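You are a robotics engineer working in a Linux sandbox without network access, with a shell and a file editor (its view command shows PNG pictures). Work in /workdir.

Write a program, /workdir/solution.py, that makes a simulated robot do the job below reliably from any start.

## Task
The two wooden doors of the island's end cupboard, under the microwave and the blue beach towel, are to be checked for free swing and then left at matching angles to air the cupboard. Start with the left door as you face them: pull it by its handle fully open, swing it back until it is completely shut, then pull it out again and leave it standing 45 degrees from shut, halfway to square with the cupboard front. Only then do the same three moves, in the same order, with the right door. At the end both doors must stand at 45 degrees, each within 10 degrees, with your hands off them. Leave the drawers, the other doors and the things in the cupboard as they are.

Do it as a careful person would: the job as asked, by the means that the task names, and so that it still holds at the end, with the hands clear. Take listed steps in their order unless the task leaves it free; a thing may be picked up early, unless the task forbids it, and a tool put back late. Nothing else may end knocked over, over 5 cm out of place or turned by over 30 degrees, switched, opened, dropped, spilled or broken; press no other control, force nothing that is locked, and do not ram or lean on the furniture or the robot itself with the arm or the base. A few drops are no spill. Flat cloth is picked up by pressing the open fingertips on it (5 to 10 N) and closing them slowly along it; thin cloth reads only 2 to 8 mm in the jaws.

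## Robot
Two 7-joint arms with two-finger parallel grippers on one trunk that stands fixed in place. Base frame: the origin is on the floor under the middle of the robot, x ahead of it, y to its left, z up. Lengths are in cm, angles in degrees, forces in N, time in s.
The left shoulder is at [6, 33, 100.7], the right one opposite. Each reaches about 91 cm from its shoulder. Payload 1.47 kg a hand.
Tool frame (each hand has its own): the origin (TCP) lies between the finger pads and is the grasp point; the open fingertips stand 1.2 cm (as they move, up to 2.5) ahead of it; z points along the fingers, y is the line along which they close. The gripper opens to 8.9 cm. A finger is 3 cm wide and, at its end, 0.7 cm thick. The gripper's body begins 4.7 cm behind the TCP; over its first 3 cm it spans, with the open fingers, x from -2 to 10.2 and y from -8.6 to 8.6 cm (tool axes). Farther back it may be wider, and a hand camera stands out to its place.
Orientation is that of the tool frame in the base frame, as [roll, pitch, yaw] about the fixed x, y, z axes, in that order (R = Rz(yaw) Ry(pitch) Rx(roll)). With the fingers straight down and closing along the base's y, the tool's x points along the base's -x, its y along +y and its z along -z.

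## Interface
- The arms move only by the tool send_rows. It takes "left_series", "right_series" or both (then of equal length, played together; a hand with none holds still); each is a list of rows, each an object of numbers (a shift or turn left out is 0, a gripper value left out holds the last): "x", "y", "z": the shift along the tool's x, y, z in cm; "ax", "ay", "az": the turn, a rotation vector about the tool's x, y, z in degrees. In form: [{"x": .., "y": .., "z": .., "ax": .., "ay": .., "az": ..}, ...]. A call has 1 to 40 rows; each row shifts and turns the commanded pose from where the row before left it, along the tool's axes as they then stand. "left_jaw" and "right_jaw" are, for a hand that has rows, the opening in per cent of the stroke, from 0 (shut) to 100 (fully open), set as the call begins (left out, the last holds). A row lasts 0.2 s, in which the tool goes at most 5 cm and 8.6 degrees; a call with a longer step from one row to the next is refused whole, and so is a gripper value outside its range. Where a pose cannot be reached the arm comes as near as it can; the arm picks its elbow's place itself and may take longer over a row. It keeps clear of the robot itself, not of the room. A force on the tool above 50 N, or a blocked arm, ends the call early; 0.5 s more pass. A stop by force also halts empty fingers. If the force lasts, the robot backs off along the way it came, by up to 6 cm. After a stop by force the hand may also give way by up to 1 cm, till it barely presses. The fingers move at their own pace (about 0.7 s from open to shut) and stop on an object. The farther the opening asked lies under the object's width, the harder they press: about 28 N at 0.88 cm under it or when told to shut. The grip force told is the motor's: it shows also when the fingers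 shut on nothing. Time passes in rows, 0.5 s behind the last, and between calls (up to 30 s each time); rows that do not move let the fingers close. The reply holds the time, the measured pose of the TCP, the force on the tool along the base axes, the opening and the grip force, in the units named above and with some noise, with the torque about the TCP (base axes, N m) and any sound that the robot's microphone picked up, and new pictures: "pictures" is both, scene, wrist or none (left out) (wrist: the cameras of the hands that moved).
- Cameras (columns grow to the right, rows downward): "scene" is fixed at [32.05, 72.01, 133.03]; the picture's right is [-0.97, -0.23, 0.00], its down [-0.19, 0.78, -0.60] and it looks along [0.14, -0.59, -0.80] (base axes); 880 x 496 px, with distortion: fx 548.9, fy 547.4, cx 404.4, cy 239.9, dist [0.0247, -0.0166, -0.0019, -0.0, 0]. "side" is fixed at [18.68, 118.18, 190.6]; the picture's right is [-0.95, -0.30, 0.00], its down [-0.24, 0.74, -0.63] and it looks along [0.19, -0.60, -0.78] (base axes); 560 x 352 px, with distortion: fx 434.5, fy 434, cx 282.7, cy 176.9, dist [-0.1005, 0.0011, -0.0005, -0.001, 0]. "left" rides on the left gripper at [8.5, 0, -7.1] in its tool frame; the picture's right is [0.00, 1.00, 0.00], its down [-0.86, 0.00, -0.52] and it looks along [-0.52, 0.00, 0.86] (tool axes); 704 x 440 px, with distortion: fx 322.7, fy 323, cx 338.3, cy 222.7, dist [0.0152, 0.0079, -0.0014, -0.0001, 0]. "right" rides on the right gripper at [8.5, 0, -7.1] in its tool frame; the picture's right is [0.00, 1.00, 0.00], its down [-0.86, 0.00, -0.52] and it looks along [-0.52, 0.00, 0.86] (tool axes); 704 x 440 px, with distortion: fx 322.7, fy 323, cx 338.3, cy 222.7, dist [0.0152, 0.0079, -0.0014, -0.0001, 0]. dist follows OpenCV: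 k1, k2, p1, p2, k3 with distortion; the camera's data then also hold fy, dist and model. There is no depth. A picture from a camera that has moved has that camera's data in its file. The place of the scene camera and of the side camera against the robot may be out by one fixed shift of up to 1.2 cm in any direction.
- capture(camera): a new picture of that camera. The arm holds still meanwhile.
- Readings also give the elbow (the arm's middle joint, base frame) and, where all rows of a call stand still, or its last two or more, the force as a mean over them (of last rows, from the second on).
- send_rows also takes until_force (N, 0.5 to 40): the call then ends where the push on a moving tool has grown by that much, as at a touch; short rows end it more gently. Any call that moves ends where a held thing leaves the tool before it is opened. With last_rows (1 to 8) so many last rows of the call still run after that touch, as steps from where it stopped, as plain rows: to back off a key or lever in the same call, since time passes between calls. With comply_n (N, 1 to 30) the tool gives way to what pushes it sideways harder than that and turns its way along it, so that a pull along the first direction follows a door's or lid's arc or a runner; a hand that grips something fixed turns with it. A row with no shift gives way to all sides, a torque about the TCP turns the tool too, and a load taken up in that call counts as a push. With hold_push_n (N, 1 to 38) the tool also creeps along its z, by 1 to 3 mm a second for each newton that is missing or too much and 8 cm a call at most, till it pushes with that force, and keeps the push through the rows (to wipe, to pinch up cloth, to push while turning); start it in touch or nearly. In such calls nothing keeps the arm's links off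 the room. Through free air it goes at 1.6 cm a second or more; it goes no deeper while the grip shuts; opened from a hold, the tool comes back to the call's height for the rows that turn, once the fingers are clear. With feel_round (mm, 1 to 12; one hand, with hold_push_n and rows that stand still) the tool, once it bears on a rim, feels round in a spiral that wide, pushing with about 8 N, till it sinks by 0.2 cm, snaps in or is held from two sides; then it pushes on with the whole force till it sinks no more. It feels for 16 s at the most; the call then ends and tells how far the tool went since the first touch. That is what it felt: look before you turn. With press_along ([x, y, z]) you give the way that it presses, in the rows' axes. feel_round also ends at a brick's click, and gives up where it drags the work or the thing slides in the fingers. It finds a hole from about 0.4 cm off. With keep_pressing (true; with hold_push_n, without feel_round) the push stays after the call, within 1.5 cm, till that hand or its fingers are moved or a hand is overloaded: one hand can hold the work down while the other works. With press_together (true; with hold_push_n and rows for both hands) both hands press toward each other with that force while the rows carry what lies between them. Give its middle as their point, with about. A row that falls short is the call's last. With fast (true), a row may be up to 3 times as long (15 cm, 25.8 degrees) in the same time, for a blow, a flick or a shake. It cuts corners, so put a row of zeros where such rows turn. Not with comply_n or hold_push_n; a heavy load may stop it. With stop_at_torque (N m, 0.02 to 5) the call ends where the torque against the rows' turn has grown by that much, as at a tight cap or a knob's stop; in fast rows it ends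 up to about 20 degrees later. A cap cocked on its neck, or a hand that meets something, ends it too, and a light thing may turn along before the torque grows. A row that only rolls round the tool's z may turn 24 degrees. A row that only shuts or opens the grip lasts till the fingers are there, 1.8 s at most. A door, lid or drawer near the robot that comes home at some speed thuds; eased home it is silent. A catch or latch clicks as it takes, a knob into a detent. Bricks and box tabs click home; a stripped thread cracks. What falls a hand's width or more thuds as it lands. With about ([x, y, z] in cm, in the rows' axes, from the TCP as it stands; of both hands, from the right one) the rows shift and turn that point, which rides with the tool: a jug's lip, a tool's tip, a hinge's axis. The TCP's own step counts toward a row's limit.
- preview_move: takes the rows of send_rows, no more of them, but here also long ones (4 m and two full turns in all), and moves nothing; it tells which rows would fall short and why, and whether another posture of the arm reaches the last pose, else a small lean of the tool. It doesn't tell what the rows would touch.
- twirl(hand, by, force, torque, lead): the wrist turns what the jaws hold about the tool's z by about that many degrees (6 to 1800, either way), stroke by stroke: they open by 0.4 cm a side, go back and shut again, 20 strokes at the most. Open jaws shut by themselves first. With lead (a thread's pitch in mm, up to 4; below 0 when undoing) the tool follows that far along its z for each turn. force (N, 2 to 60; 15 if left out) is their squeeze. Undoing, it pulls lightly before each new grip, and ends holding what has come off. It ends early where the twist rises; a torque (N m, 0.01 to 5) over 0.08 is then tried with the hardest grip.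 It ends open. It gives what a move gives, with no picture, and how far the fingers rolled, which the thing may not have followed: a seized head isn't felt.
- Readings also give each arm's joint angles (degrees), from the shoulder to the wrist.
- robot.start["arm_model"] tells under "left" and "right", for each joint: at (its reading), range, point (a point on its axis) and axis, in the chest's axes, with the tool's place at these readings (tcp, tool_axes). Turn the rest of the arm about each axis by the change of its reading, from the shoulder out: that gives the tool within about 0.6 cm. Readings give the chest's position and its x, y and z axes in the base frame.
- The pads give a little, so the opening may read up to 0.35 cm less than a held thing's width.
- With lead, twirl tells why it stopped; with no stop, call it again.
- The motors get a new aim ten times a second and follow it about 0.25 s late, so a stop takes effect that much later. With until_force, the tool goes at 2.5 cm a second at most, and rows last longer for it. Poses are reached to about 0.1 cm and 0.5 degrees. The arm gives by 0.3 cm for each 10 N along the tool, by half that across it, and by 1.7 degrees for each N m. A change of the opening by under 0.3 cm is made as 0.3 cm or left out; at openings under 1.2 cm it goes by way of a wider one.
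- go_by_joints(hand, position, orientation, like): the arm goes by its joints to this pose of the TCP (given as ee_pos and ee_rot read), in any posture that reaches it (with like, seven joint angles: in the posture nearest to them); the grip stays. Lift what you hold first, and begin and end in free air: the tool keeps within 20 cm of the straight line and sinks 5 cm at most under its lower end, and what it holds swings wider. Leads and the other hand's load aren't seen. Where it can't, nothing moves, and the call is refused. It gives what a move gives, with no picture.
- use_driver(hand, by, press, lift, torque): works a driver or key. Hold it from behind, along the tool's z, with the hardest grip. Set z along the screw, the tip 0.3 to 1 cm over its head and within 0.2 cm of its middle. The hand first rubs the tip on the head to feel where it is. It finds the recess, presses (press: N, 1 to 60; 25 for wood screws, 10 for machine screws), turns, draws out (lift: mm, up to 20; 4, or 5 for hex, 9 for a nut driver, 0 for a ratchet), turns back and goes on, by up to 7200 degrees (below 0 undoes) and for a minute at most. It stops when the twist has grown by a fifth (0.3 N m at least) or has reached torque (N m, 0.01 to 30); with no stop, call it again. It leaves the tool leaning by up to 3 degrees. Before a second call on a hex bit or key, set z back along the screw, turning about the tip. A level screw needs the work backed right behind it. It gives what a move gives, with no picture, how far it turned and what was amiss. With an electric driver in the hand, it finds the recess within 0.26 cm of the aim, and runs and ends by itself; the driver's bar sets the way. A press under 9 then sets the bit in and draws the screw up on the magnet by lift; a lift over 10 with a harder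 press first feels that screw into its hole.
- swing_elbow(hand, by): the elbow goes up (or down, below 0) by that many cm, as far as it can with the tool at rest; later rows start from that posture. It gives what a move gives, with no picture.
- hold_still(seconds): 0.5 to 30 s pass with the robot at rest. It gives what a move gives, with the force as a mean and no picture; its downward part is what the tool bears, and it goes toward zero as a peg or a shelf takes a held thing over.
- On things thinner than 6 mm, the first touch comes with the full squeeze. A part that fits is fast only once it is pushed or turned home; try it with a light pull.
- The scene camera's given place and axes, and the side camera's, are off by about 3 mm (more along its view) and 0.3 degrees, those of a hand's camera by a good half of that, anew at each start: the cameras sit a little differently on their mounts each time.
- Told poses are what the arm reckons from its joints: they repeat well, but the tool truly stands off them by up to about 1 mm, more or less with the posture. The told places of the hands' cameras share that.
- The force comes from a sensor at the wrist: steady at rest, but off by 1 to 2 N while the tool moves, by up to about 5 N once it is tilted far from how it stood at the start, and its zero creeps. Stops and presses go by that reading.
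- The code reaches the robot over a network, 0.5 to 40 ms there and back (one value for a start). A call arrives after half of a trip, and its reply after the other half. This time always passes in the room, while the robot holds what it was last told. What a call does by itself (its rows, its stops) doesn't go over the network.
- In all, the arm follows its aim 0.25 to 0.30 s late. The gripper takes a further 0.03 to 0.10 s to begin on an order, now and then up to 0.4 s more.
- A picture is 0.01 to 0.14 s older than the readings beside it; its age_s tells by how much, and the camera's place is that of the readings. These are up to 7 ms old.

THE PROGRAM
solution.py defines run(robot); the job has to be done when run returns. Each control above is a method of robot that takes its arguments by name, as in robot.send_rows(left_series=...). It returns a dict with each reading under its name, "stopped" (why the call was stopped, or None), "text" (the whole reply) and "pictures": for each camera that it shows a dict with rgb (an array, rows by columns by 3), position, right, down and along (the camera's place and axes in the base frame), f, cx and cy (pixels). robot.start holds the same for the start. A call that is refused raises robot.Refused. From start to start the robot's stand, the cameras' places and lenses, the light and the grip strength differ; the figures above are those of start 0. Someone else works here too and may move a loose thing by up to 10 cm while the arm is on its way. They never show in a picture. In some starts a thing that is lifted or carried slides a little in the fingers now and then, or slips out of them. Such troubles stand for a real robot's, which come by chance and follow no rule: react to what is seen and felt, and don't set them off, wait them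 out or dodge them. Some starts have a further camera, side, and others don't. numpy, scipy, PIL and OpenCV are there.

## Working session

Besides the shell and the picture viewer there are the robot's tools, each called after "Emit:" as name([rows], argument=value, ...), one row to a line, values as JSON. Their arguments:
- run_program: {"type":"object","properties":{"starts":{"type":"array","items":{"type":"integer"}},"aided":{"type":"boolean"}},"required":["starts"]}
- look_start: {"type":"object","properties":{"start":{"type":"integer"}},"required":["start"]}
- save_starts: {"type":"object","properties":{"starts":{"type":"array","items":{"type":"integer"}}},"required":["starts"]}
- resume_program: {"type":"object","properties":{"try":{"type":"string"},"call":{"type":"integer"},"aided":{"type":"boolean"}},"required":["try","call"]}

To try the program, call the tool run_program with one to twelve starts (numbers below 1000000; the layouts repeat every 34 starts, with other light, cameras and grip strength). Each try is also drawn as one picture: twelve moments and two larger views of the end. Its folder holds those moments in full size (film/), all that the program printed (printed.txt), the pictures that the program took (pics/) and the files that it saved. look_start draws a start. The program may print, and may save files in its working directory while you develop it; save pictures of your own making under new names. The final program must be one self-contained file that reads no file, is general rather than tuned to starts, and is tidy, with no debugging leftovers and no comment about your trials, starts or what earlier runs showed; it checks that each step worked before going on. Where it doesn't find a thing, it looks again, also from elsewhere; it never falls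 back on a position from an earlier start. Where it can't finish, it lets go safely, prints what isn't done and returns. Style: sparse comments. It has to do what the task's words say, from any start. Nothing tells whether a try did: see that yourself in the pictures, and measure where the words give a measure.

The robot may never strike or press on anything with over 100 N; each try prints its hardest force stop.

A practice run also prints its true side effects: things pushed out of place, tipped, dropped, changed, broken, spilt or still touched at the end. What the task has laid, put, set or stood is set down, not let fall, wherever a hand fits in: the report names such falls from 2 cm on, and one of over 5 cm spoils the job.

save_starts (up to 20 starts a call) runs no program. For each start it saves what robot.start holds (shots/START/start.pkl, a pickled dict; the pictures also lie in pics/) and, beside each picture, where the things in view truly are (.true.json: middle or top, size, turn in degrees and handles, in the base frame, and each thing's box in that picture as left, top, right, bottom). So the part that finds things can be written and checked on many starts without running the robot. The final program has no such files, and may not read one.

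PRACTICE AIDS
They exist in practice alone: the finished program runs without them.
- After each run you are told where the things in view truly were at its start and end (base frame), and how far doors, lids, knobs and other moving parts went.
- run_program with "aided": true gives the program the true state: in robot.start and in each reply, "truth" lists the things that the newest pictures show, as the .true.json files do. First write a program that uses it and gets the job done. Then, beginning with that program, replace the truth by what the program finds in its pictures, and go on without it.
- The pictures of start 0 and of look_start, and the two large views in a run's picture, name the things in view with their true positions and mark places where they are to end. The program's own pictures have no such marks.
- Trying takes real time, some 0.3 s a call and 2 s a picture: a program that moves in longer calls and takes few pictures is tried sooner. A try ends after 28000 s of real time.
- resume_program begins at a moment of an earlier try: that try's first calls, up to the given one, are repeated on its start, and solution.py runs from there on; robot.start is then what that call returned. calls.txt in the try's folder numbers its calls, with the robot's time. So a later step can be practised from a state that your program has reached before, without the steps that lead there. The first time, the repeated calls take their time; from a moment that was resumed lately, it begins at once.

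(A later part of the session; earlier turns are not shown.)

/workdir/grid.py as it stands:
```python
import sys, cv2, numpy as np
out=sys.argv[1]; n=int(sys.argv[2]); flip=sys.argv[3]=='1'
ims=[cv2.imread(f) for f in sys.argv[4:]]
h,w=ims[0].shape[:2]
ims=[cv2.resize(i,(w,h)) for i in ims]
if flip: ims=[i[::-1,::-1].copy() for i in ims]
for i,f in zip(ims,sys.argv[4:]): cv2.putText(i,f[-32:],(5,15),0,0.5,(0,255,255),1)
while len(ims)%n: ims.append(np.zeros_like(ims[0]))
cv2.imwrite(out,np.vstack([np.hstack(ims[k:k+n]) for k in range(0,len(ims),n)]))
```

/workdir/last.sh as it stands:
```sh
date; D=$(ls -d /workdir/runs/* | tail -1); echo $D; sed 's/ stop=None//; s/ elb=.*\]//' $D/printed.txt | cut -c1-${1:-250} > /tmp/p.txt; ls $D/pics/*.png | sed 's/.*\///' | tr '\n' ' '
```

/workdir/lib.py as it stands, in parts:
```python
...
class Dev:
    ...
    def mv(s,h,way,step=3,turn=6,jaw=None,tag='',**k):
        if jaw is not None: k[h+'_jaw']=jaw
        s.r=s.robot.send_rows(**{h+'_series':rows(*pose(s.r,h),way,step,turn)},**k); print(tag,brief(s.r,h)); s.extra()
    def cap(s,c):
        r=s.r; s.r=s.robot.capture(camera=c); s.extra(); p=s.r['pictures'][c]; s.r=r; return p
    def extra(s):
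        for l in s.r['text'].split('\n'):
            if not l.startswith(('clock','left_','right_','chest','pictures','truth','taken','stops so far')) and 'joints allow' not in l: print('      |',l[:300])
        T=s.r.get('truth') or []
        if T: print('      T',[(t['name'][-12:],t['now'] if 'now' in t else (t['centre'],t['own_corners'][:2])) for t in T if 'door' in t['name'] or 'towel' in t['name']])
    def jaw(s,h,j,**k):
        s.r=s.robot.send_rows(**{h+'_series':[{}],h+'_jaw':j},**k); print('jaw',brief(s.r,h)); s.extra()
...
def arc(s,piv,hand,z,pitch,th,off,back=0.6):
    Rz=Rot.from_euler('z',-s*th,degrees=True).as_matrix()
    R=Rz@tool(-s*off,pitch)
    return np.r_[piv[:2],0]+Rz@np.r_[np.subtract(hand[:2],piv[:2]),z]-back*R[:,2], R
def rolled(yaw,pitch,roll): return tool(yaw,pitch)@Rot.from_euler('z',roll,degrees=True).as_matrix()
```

```bash
cd /workdir && P=runs/010_start0/pics; python grid.py view/a.png 2 0 $P/050_scene.png $P/055_side.png $P/065_scene.png $P/067_side.png; python grid.py view/b.png 3 0 $P/048_left.png $P/049_left.png $P/050_left.png $P/052_left.png $P/054_left.png $P/058_left.png $P/060_left.png $P/064_left.png $P/066_left.png; sed 's/ stop=None//; s/ elb=.*\]//' runs/010_start0/printed.txt | cut -c1-260; cat runs/010_start0/calls.txt | cut -c1-120 | tail -40
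```

```text
      T [('rd left door', 45.8), ('d right door', 19.9), ('beach towel', ([92.7, 10.2, 88.6], [[75.3, 67.4, 86.4], [68.3, -19.8, 57.7]]))]
 left t=62.9 p=[44.92, 7.99, 84.99] r=[90.0, -10.0, 54.7] F=[-0.3, 0.3, 0.1] T=[0.03, 0.04, -0.06] gap=8.87 gf=0.0 q=[-15.0, 24.1, 37.0, 161.6, 164.8, 87.4, -114.0]
      T [('rd left door', 45.8), ('d right door', 19.9), ('crowave door', 3.3), ('beach towel', ([92.8, 10.2, 88.6], [[75.5, 67.4, 86.4], [71.1, -19.1, 57.5]]))]
th=42 right t=65.1 p=[51.82, -9.03, 60.44] r=[-179.6, 65.2, -123.4] F=[-1.7, 1.3, 2.9] T=[0.0, -0.19, -0.23] gap=1.44 gf=27.9 q=[-28.5, 71.7, 36.1, 116.1, 125.3, 36.1, -24.2]
      T [('rd left door', 45.8), ('d right door', 41.8), ('crowave door', 3.3)]
 left t=67.1 p=[53.7, 0.45, 84.47] r=[90.0, -10.0, 54.7] F=[0.1, 0.3, -0.1] T=[0.01, 0.02, -0.08] gap=8.87 gf=0.1 q=[-6.9, 35.8, 36.3, 139.4, 168.9, 75.8, -117.9]
      T [('rd left door', 45.8), ('d right door', 41.8), ('crowave door', 3.3), ('beach towel', ([91.5, 10.0, 89.5], [[76.0, 66.1, 85.6], [58.1, -12.8, 67.8]]))]
jaw left t=68.4 p=[53.67, 0.43, 84.43] r=[89.9, -10.0, 55.2] F=[0.2, 0.5, 0.9] T=[0.04, 0.05, -0.08] gap=0.32 gf=27.6 q=[-6.7, 36.0, 36.3, 139.5, 169.5, 76.3, -118.2]
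      T [('rd left door', 45.8), ('d right door', 41.9), ('crowave door', 3.3), ('beach towel', ([91.6, 10.1, 89.6], [[75.8, 66.2, 85.6], [57.4, -11.0, 70.5]]))]
 left t=70.0 p=[51.57, 0.51, 94.04] r=[90.3, -0.3, 54.7] F=[0.4, 0.4, -0.6] T=[0.07, -0.01, -0.06] gap=0.32 gf=28.2 q=[-39.6, 27.5, 72.1, 145.6, 175.2, 62.4, -114.3]
      T [('rd left door', 45.8), ('d right door', 41.8), ('crowave door', 3.3), ('beach towel', ([91.1, 10.1, 90.5], [[75.3, 65.8, 85.4], [56.5, -9.9, 72.8]]))]
th=70 right t=72.4 p=[42.89, -25.42, 60.41] r=[179.4, 65.2, -108.4] F=[-2.9, 0.4, 4.2] T=[0.07, -0.07, -0.15] gap=1.2 gf=27.9 q=[-43.2, 60.8, 21.3, 126.7, 77.0, 45.9, -1.1]
      T [('rd left door', 45.8), ('d right door', 70.0), ('crowave door', 3.3), ('beach towel', ([90.8, 9.9, 90.7], [[75.1, 65.8, 85.4], [41.8, -21.3, 87.7]]))]
      T [('rd left door', 45.8), ('d right door', 70.0), ('crowave door', 3.3), ('beach towel', ([90.8, 9.9, 90.7], [[75.1, 65.8, 85.4], [41.8, -21.3, 87.7]]))]
th=100 right t=75.0 p=[43.03, -45.13, 60.41] r=[179.3, 65.0, -89.4] F=[-6.8, -0.8, 6.4] T=[0.16, 0.22, 0.49] gap=1.37 gf=28.3 q=[-44.7, 67.0, 3.7, 94.3, 39.5, 76.7, 16.3]
      T [('rd left door', 45.8), ('d right door', 99.7), ('crowave door', 3.3), ('beach towel', ([91.1, 10.1, 90.5], [[75.1, 65.8, 85.4], [52.5, -12.7, 73.2]]))]
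      T [('rd left door', 45.8), ('d right door', 99.7), ('crowave door', 3.3), ('beach towel', ([91.1, 10.1, 90.5], [[75.1, 65.8, 85.4], [52.5, -12.7, 73.2]]))]
      T [('rd left door', 45.8), ('d right door', 99.7), ('crowave door', 3.3), ('beach towel', ([91.1, 10.1, 90.5], [[75.1, 65.8, 85.4], [52.5, -12.7, 73.2]]))]
th=60 right t=78.2 p=[45.38, -18.55, 60.34] r=[179.9, 65.0, -114.5] F=[-10.0, 3.1, 8.2] T=[0.06, 0.1, -0.34] gap=1.27 gf=27.8 q=[-41.3, 65.8, 30.4, 126.4, 96.4, 37.8, -11.8]
      T [('rd left door', 45.8), ('d right door', 59.1), ('crowave door', 3.3), ('beach towel', ([91.2, 10.2, 90.5], [[75.1, 65.8, 85.4], [55.7, -11.4, 73.3]]))]
      T [('rd left door', 45.8), ('d right door', 59.1), ('crowave door', 3.3), ('beach towel', ([91.2, 10.2, 90.5], [[75.1, 65.8, 85.4], [55.7, -11.4, 73.3]]))]
th=40 right t=80.0 p=[52.84, -7.94, 60.34] r=[-179.4, 65.1, -123.9] F=[-6.5, 5.0, 4.2] T=[0.07, 0.11, -0.25] gap=1.44 gf=27.7 q=[-28.2, 73.8, 38.0, 113.5, 127.4, 34.0, -26.2]
      T [('rd left door', 45.8), ('d right door', 39.7), ('crowave door', 3.3), ('beach towel', ([91.4, 10.3, 90.6], [[75.1, 65.8, 85.4], [60.9, -8.1, 75.0]]))]
      T [('rd left door', 45.8), ('d right door', 39.7), ('crowave door', 3.3), ('beach towel', ([91.4, 10.3, 90.6], [[75.1, 65.8, 85.4], [60.9, -8.1, 75.0]]))]
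th=20 right t=81.7 p=[63.65, -0.3, 60.37] r=[179.6, 64.9, -138.2] F=[-4.2, 7.1, 1.6] T=[0.1, -0.01, -0.27] gap=1.56 gf=28.1 q=[-10.7, 80.4, 38.9, 89.5, 152.3, 31.3, -30.9]
      T [('rd left door', 45.8), ('d right door', 19.9), ('crowave door', 3.3), ('beach towel', ([91.1, 10.1, 90.4], [[75.1, 65.8, 85.4], [55.1, -11.1, 73.0]]))]
      T [('rd left door', 45.8), ('d right door', 19.9), ('crowave door', 3.3), ('beach towel', ([91.1, 10.1, 90.4], [[75.1, 65.8, 85.4], [55.3, -11.0, 72.9]]))]
th=8 right t=83.1 p=[71.09, 2.3, 60.37] r=[179.8, 65.0, -145.1] F=[-1.9, 9.5, 0.6] T=[0.1, 0.05, -0.17] gap=1.6 gf=27.9 q=[1.1, 86.7, 36.7, 66.3, 161.6, 24.4, -29.5]
      T [('rd left door', 45.8), ('d right door', 8.0), ('crowave door', 3.3), ('beach towel', ([91.2, 10.2, 90.5], [[75.1, 65.8, 85.4], [60.2, -7.2, 73.8]]))]
      T [('rd left door', 45.8), ('d right door', 8.0), ('crowave door', 3.3), ('beach towel', ([91.2, 10.2, 90.5], [[75.1, 65.8, 85.4], [60.2, -7.2, 73.8]]))]
shut right t=86.2 p=[76.4, 3.2, 60.31] r=[179.6, 64.9, -150.3] F=[1.4, 2.4, -0.1] T=[0.0, -0.05, -0.21] gap=1.6 gf=28.0 q=[13.1, 98.5, 35.1, 34.1, 165.2, 11.4, -26.0] stop=stopped in row 5 (right hand): the force on the tool changed by as much as was asked; th
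      | heard: click
      | stopped in row 5 (right hand): the force on the tool changed by as much as was asked; the commanded pose now lies on the row's line, as far along as the tool got
      T [('rd left door', 45.8), ('d right door', 0.0), ('crowave door', 3.3), ('beach towel', ([91.3, 10.2, 90.5], [[75.1, 65.8, 85.4], [65.4, -4.5, 76.8]]))]
      T [('rd left door', 45.8), ('d right door', 0.0), ('crowave door', 3.3), ('beach towel', ([91.3, 10.2, 90.5], [[75.1, 65.8, 85.4], [65.4, -4.5, 76.8]]))]
      T [('rd left door', 45.8), ('d right door', 0.0), ('crowave door', 3.3), ('beach towel', ([91.3, 10.2, 90.5], [[75.1, 65.9, 85.4], [65.4, -4.5, 76.8]]))]
14 26.0 s send_rows
15 27.4 s send_rows
16 28.8 s send_rows
17 30.3 s send_rows
18 31.6 s send_rows
19 33.4 s send_rows
20 35.1 s send_rows
21 36.9 s send_rows
22 38.6 s send_rows
23 40.0 s send_rows
24 41.9 s send_rows
25 42.7 s send_rows
26 48.0 s go_by_joints
27 49.1 s send_rows
28 50.5 s send_rows
29 52.2 s send_rows
30 53.4 s send_rows
31 56.2 s send_rows
32 58.1 s send_rows
33 62.9 s send_rows
34 65.1 s send_rows
35 67.1 s send_rows
36 68.4 s send_rows
37 70.0 s send_rows
38 72.4 s send_rows
39 72.4 s capture
40 75.0 s send_rows
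41 75.0 s capture
42 75.0 s capture
43 78.2 s send_rows
44 78.2 s capture
45 80.0 s send_rows
46 80.0 s capture
47 81.7 s send_rows
48 81.7 s capture
49 83.1 s send_rows
50 83.1 s capture
51 86.2 s send_rows
52 86.2 s capture
53 86.2 s capture
```

View /workdir/view/a.png

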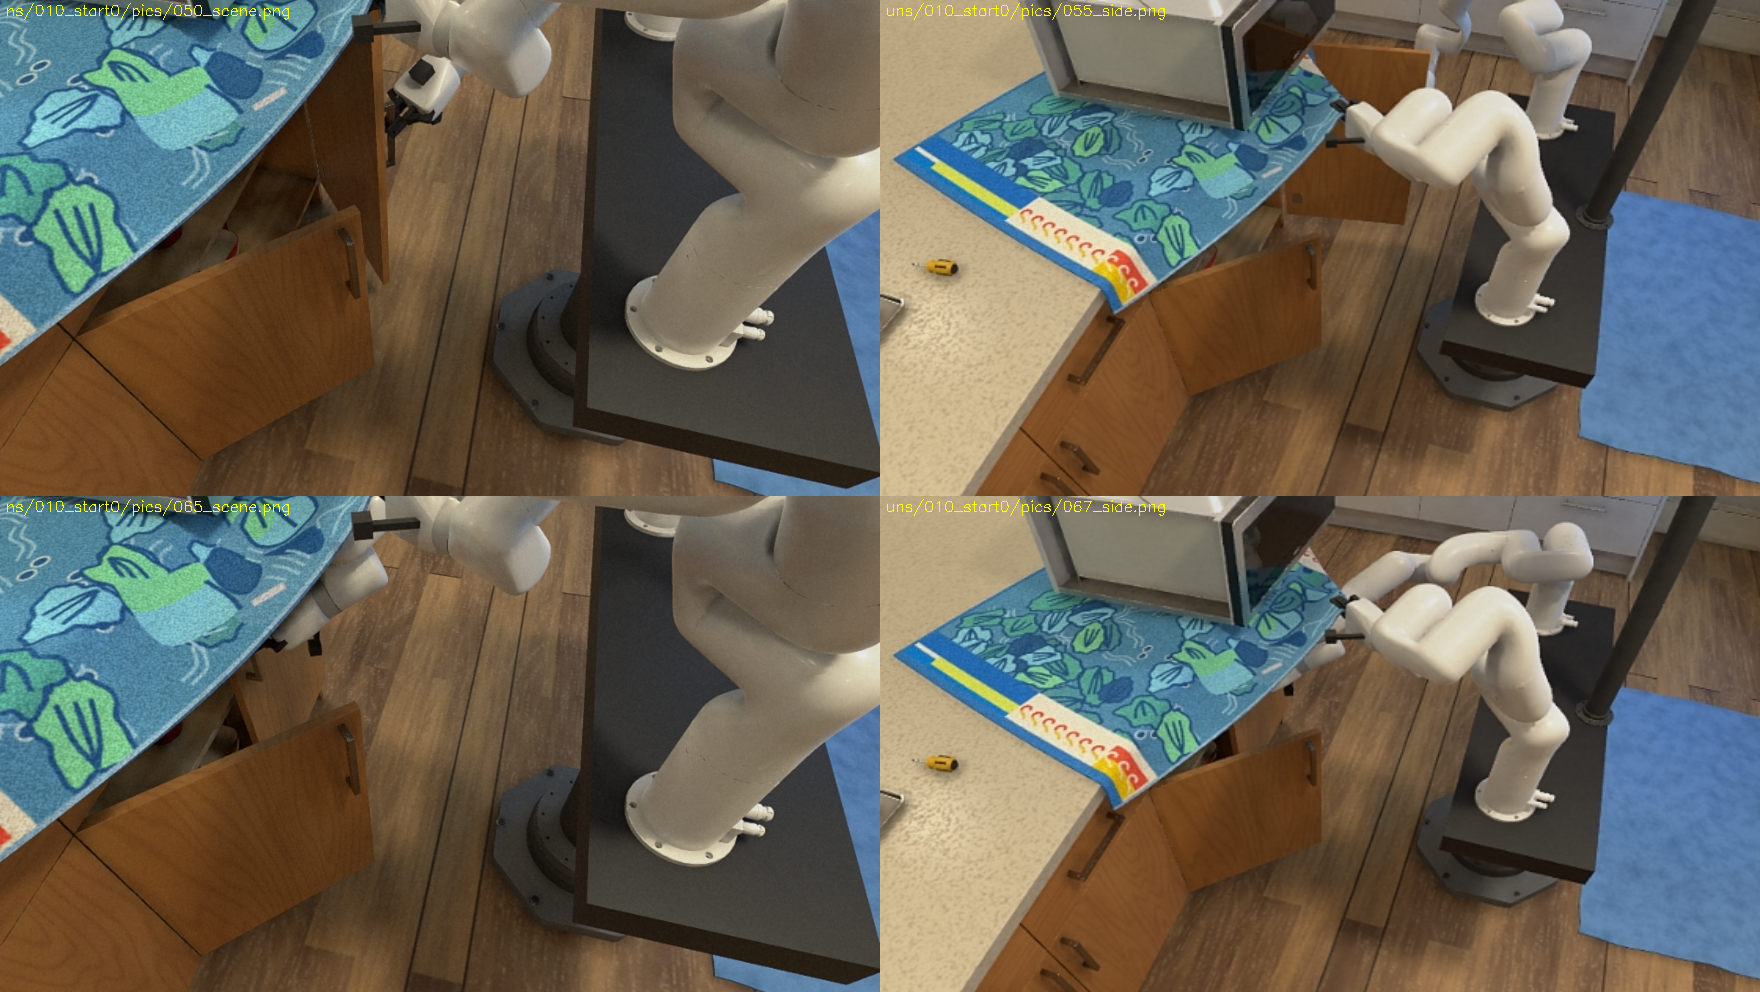

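View /workdir/view/b.png

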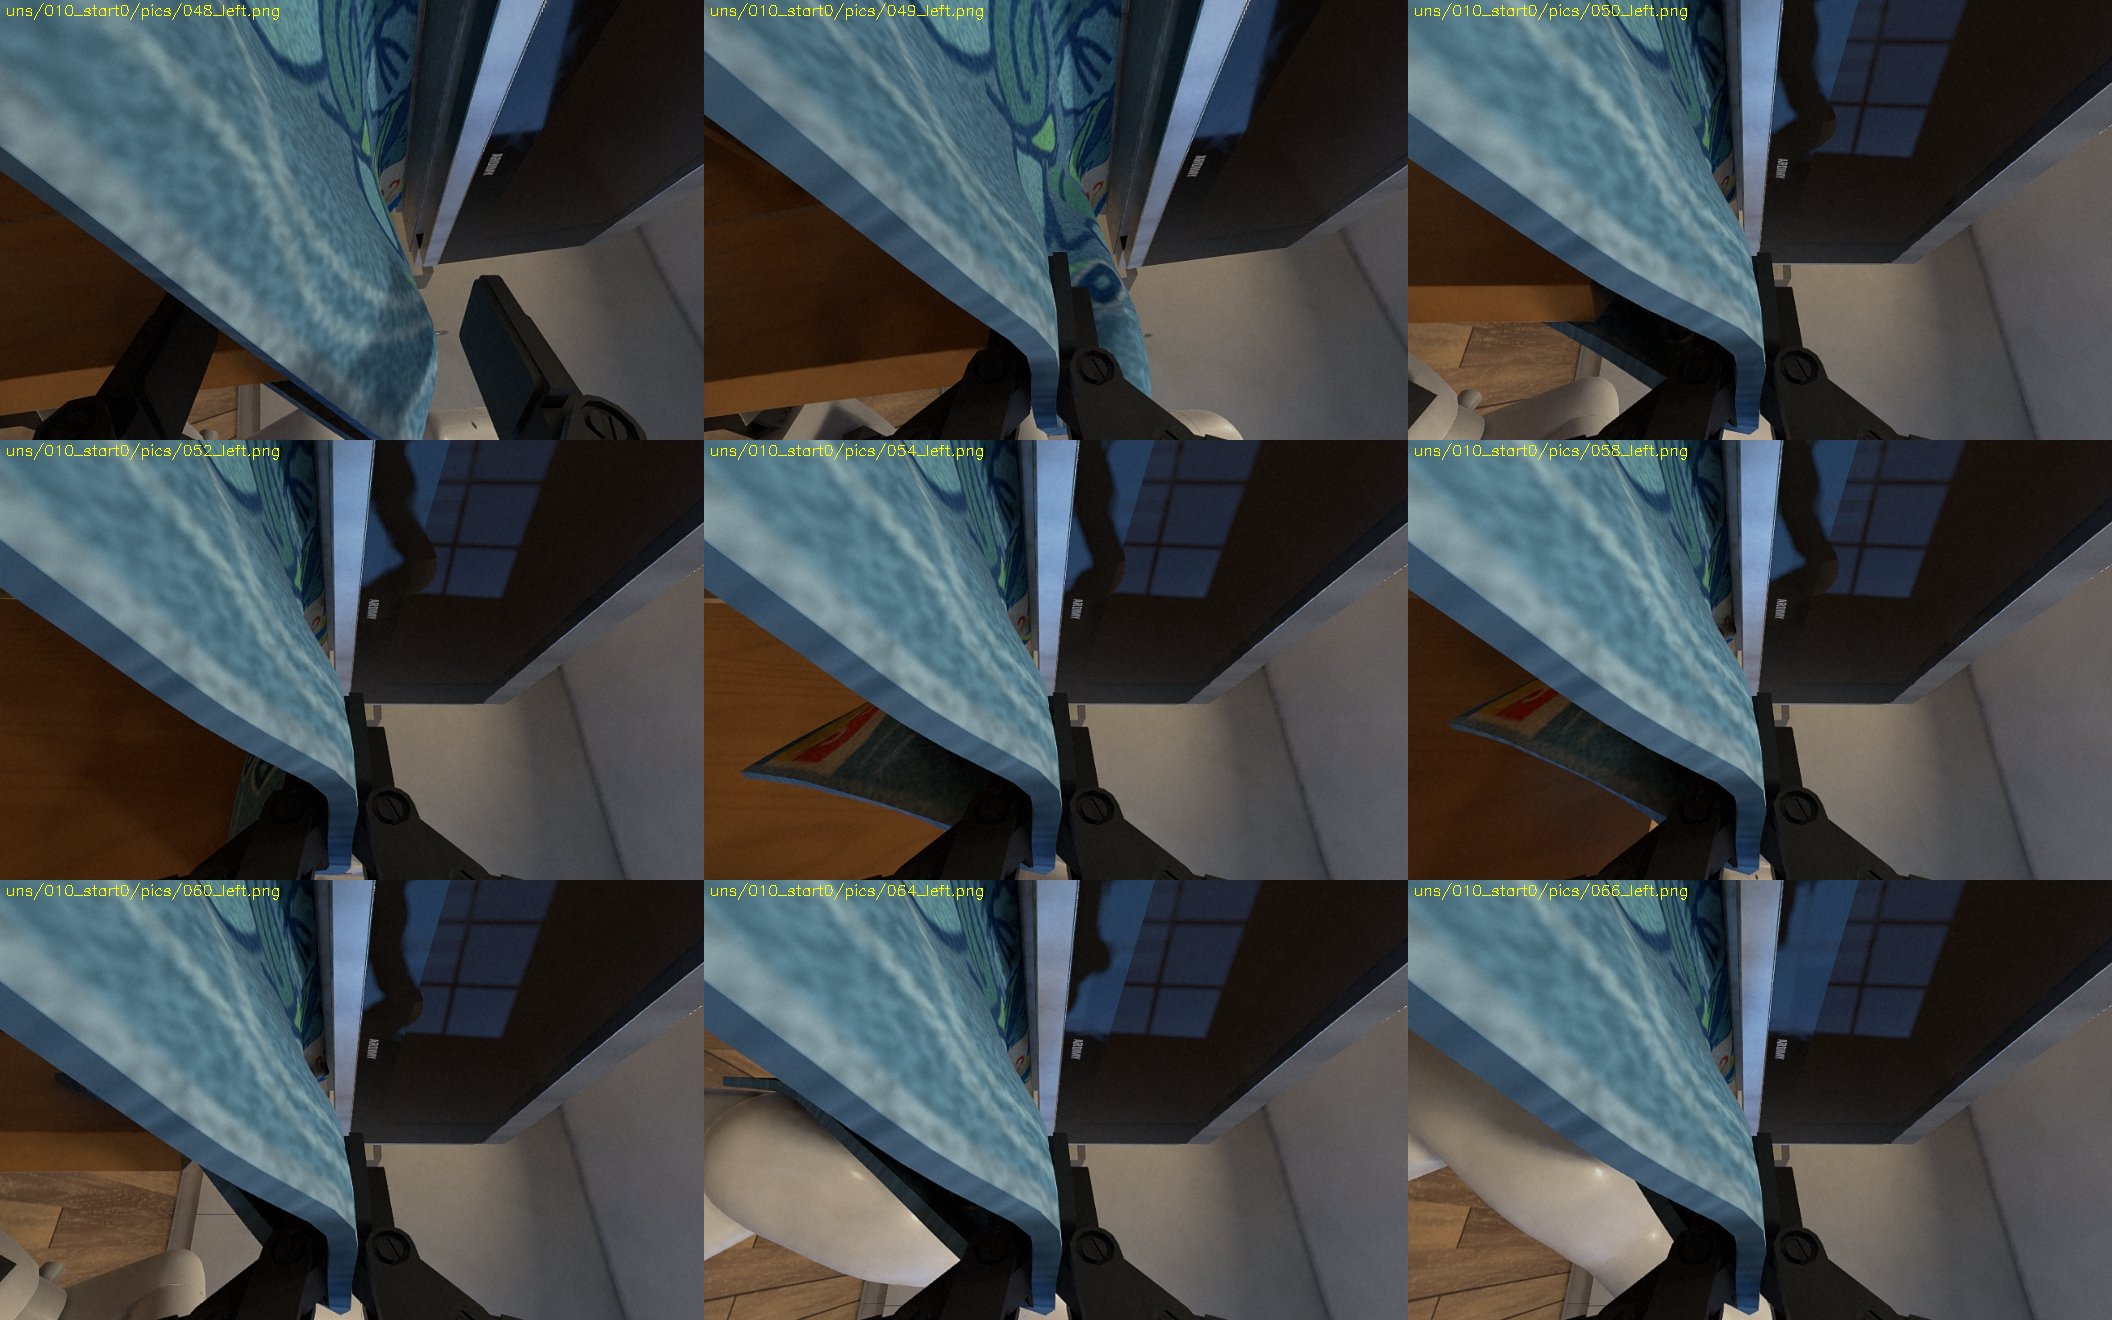

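```bash
cd /workdir && cp lib.py solution.py && cat >> solution.py <<'E'
def run(robot):
    d=Dev(robot); d.r=robot.hold_still(seconds=0.5); d.extra()
    h,s='right',-1
    piv,hd=[80.1,-34.6],[77,3.5]
    pitch=25; z=60
    A=lambda th,back=0.9: arc(s,piv,hd,z,pitch,th,np.interp(th,[0,40,100],[30,15,-10]),back)
    th=0
    def sw(t,**k):
        nonlocal th
        d.mv(h,[A(a) for a in np.linspace(th,t,int(max(2,abs(th-t)/3))+1)[1:]],tag='th=%g'%t,**k); th=t
    for t in (0.6,1.2,3): sw(t)
    sw(45,pictures='scene')
    d.mv('left',[((56,7,90),rolled(-35,5,90))],step=2)
    d.mv('left',[((62,9,84),rolled(-35,15,90))],step=2,pictures='both')
    d.mv('left',[((66,8,80),rolled(-35,20,90))],step=2,pictures='wrist')
    d.jaw('left',60,pictures='wrist')
    d.mv('left',[((58,14,85),rolled(-35,20,90)),((46,20,88),rolled(-35,10,90))],step=2,pictures='both')
    d.jaw(h,45)
    d.mv(h,[A(45,10)],step=2)
    d.robot.hold_still(seconds=1)
    d.cap('left')
E
```

```text
(no output)
```

Emit:
resume_program(try="runs/010_start0", call=51, aided=true)

```text
start 0: the program ran to its end; ended at 108 s after 14 calls; force stops 0; side effects: none; picture: runs/011_start0/film.png
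truly, at the start (base frame, cm): end cupboard left door middle [80.9, 28.3, 38.9], turned to 0.0 degrees (shut 0.0, open 100.0); end cupboard right door middle [80.9, -13.9, 48.7], turned to 0.0 degrees (shut 0.0, open 100.0); microwave door middle [67.0, -13.0, 107.5], turned to 6.0 degrees (shut 0.0, open 100.0); glass turntable plate middle [92.4, -13.8, 98.0], turned -90.0 degrees
truly, at the end (base frame, cm): end cupboard left door middle [65.6, 34.1, 38.9], turned to 45.8 degrees (shut 0.0, open 100.0); end cupboard right door middle [65.9, -19.4, 48.7], turned to 45.3 degrees (shut 0.0, open 100.0); microwave door middle [68.3, -13.2, 107.5], turned to 3.3 degrees (shut 0.0, open 100.0)
truly, parts that move: end cupboard left door turns from 0 (shut) to 100 (open) degrees: 0 at the start, 0 to 45.8 on the way, 45.8 at the end; end cupboard right door turns from 0 (shut) to 100 (open) degrees: 0 at the start, 0 to 99.7 on the way, 45.3 at the end; microwave door turns from 0 (shut) to 100 (open) degrees: 6 at the start, 3.3 to 6 on the way, 3.3 at the end; end left drawer slides from 0 (shut) to 420 (open) mm: 0 at the start, 0 to 0 on the way, 0 at the end
5.3), ('crowave door', 3.3), ('beach towel', ([91.0, 10.1, 90.5], [[75.1, 65.8, 85.4], [52.2, -13.1, 73.4]]))]
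 left t=95.1 p=[56.0, 7.0, 90.0] r=[95.0, -0.1, 54.8] F=[0.3, -0.3, -0.3] T=[0.01, -0.05, -0.1] gap=0.32 gf=27.6 q=[-42.8, 31.2, 62.9, 141.4, 162.6, 54.6, -109.8] elb=[21.8, 41.3, 124.48] stop=None
      T [('rd left door', 45.8), ('d right door', 45.3), ('crowave door', 3.3), ('beach towel', ([91.8, 10.6, 90.0], [[75.5, 66.2, 85.6], [52.4, -10.4, 76.7]]))]
 left t=96.8 p=[62.0, 8.97, 84.02] r=[105.1, 0.2, 55.1] F=[0.1, -0.1, 0.3] T=[-0.02, -0.01, -0.12] gap=0.29 gf=27.8 q=[-34.0, 41.3, 52.1, 125.5, 160.2, 39.1, -111.8] elb=[26.41, 41.69, 120.58] stop=None
      T [('rd left door', 45.8), ('d right door', 45.3), ('beach towel', ([92.5, 10.7, 89.5], [[75.5, 66.2, 85.7], [51.1, -9.4, 82.1]])), ('crowave door', 3.3)]
 left t=98.1 p=[66.0, 8.02, 80.01] r=[109.8, 0.0, 55.1] F=[0.0, -0.1, 0.0] T=[-0.03, -0.04, -0.08] gap=0.29 gf=27.8 q=[-25.6, 49.6, 46.1, 112.3, 161.4, 31.3, -114.7] elb=[29.91, 40.3, 116.92] stop=None
      T [('rd left door', 45.8), ('d right door', 45.3), ('beach towel', ([93.2, 10.6, 88.9], [[75.6, 66.2, 85.7], [57.5, -9.3, 75.6]])), ('crowave door', 3.3)]
jaw left t=99.3 p=[66.0, 8.05, 80.0] r=[109.7, 0.0, 55.1] F=[-0.1, 0.4, 0.2] T=[0.02, 0.03, -0.07] gap=5.32 gf=0.1 q=[-25.7, 49.6, 46.1, 112.3, 161.2, 31.5, -114.6] elb=[29.91, 40.3, 116.92] stop=None
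      T [('rd left door', 45.8), ('d right door', 45.3), ('beach towel', ([94.0, 9.9, 88.0], [[75.5, 66.2, 85.6], [67.2, -18.9, 63.8]])), ('crowave door', 3.3)]
 left t=102.5 p=[45.95, 19.97, 88.05] r=[100.5, -0.2, 55.1] F=[-0.1, 0.6, 0.0] T=[0.0, 0.02, -0.09] gap=5.32 gf=0.2 q=[-102.4, 17.1, 100.5, 165.5, 142.1, 55.5, -93.0] elb=[9.4, 41.59, 129.0] stop=None
      T [('rd left door', 45.8), ('d right door', 45.3), ('crowave door', 3.3)]
jaw right t=104.3 p=[50.34, -10.7, 60.35] r=[179.5, 64.9, -123.0] F=[-0.1, -0.1, -0.3] T=[0.03, -0.03, 0.0] gap=3.95 gf=0.1 q=[-30.4, 70.1, 34.7, 119.0, 121.6, 36.9, -22.3] elb=[32.6, -45.09, 106.63] stop=None
      T [('rd left door', 45.8), ('d right door', 45.3), ('crowave door', 3.3)]
 right t=106.0 p=[46.49, -17.68, 64.38] r=[-179.7, 65.1, -121.3] F=[0.0, -0.3, -0.1] T=[0.03, -0.01, 0.03] gap=3.95 gf=0.0 q=[-41.7, 58.8, 33.5, 132.5, 111.2, 39.4, -17.1] elb=[28.29, -48.99, 112.1] stop=None
      T [('rd left door', 45.8), ('d right door', 45.3), ('crowave door', 3.3)]
      T [('rd left door', 45.8), ('d right door', 45.3), ('crowave door', 3.3)]
```

```bash
cd /workdir && ./last.sh; head -12 /tmp/p.txt; P=runs/011_start0/pics; python grid.py view/a.png 3 0 $(ls $P/*.png)
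```

```text
      T [('rd left door', 45.8), ('d right door', 19.9), ('beach towel', ([92.7, 10.2, 88.6], [[75.3, 67.4, 86.4], [68.3, -19.8, 57.7]]))]
 left t=62.9 p=[44.92, 7.99, 84.99] r=[90.0, -10.0, 54.7] F=[-0.3, 0.3, 0.1] T=[0.03, 0.04, -0.06] gap=8.87 gf=0.0 q=[-15.0, 24.1, 37.0, 161.6, 164.8, 87.4, -114.0]
      T [('rd left door', 45.8), ('d right door', 19.9), ('crowave door', 3.3), ('beach towel', ([92.8, 10.2, 88.6], [[75.5, 67.4, 86.4], [71.1, -19.1, 57.5]]))]
th=42 right t=65.1 p=[51.82, -9.03, 60.44] r=[-179.6, 65.2, -123.4] F=[-1.7, 1.3, 2.9] T=[0.0, -0.19, -0.23] gap=1.44 gf=27.9 q=[-28.5, 71.7, 36.1, 116.1, 125.3, 36.1, -24.2]
      T [('rd left door', 45.8), ('d right door', 41.8), ('crowave door', 3.3)]
 left t=67.1 p=[53.7, 0.45, 84.47] r=[90.0, -10.0, 54.7] F=[0.1, 0.3, -0.1] T=[0.01, 0.02, -0.08] gap=8.87 gf=0.1 q=[-6.9, 35.8, 36.3, 139.4, 168.9, 75.8, -117.9]
      T [('rd left door', 45.8), ('d right door', 41.8), ('crowave door', 3.3), ('beach towel', ([91.5, 10.0, 89.5], [[76.0, 66.1, 85.6], [58.1, -12.8, 67.8]]))]
jaw left t=68.4 p=[53.67, 0.43, 84.43] r=[89.9, -10.0, 55.2] F=[0.2, 0.5, 0.9] T=[0.04, 0.05, -0.08] gap=0.32 gf=27.6 q=[-6.7, 36.0, 36.3, 139.5, 169.5, 76.3, -118.2]
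      T [('rd left door', 45.8), ('d right door', 41.9), ('crowave door', 3.3), ('beach towel', ([91.6, 10.1, 89.6], [[75.8, 66.2, 85.6], [57.4, -11.0, 70.5]]))]
 left t=70.0 p=[51.57, 0.51, 94.04] r=[90.3, -0.3, 54.7] F=[0.4, 0.4, -0.6] T=[0.07, -0.01, -0.06] gap=0.32 gf=28.2 q=[-39.6, 27.5, 72.1, 145.6, 175.2, 62.4, -114.3]
      T [('rd left door', 45.8), ('d right door', 41.8), ('crowave door', 3.3), ('beach towel', ([91.1, 10.1, 90.5], [[75.3, 65.8, 85.4], [56.5, -9.9, 72.8]]))]
th=70 right t=72.4 p=[42.89, -25.42, 60.41] r=[179.4, 65.2, -108.4] F=[-2.9, 0.4, 4.2] T=[0.07, -0.07, -0.15] gap=1.2 gf=27.9 q=[-43.2, 60.8, 21.3, 126.7, 77.0, 45.9, -1.1]bash: ./last.sh: Permission denied
```

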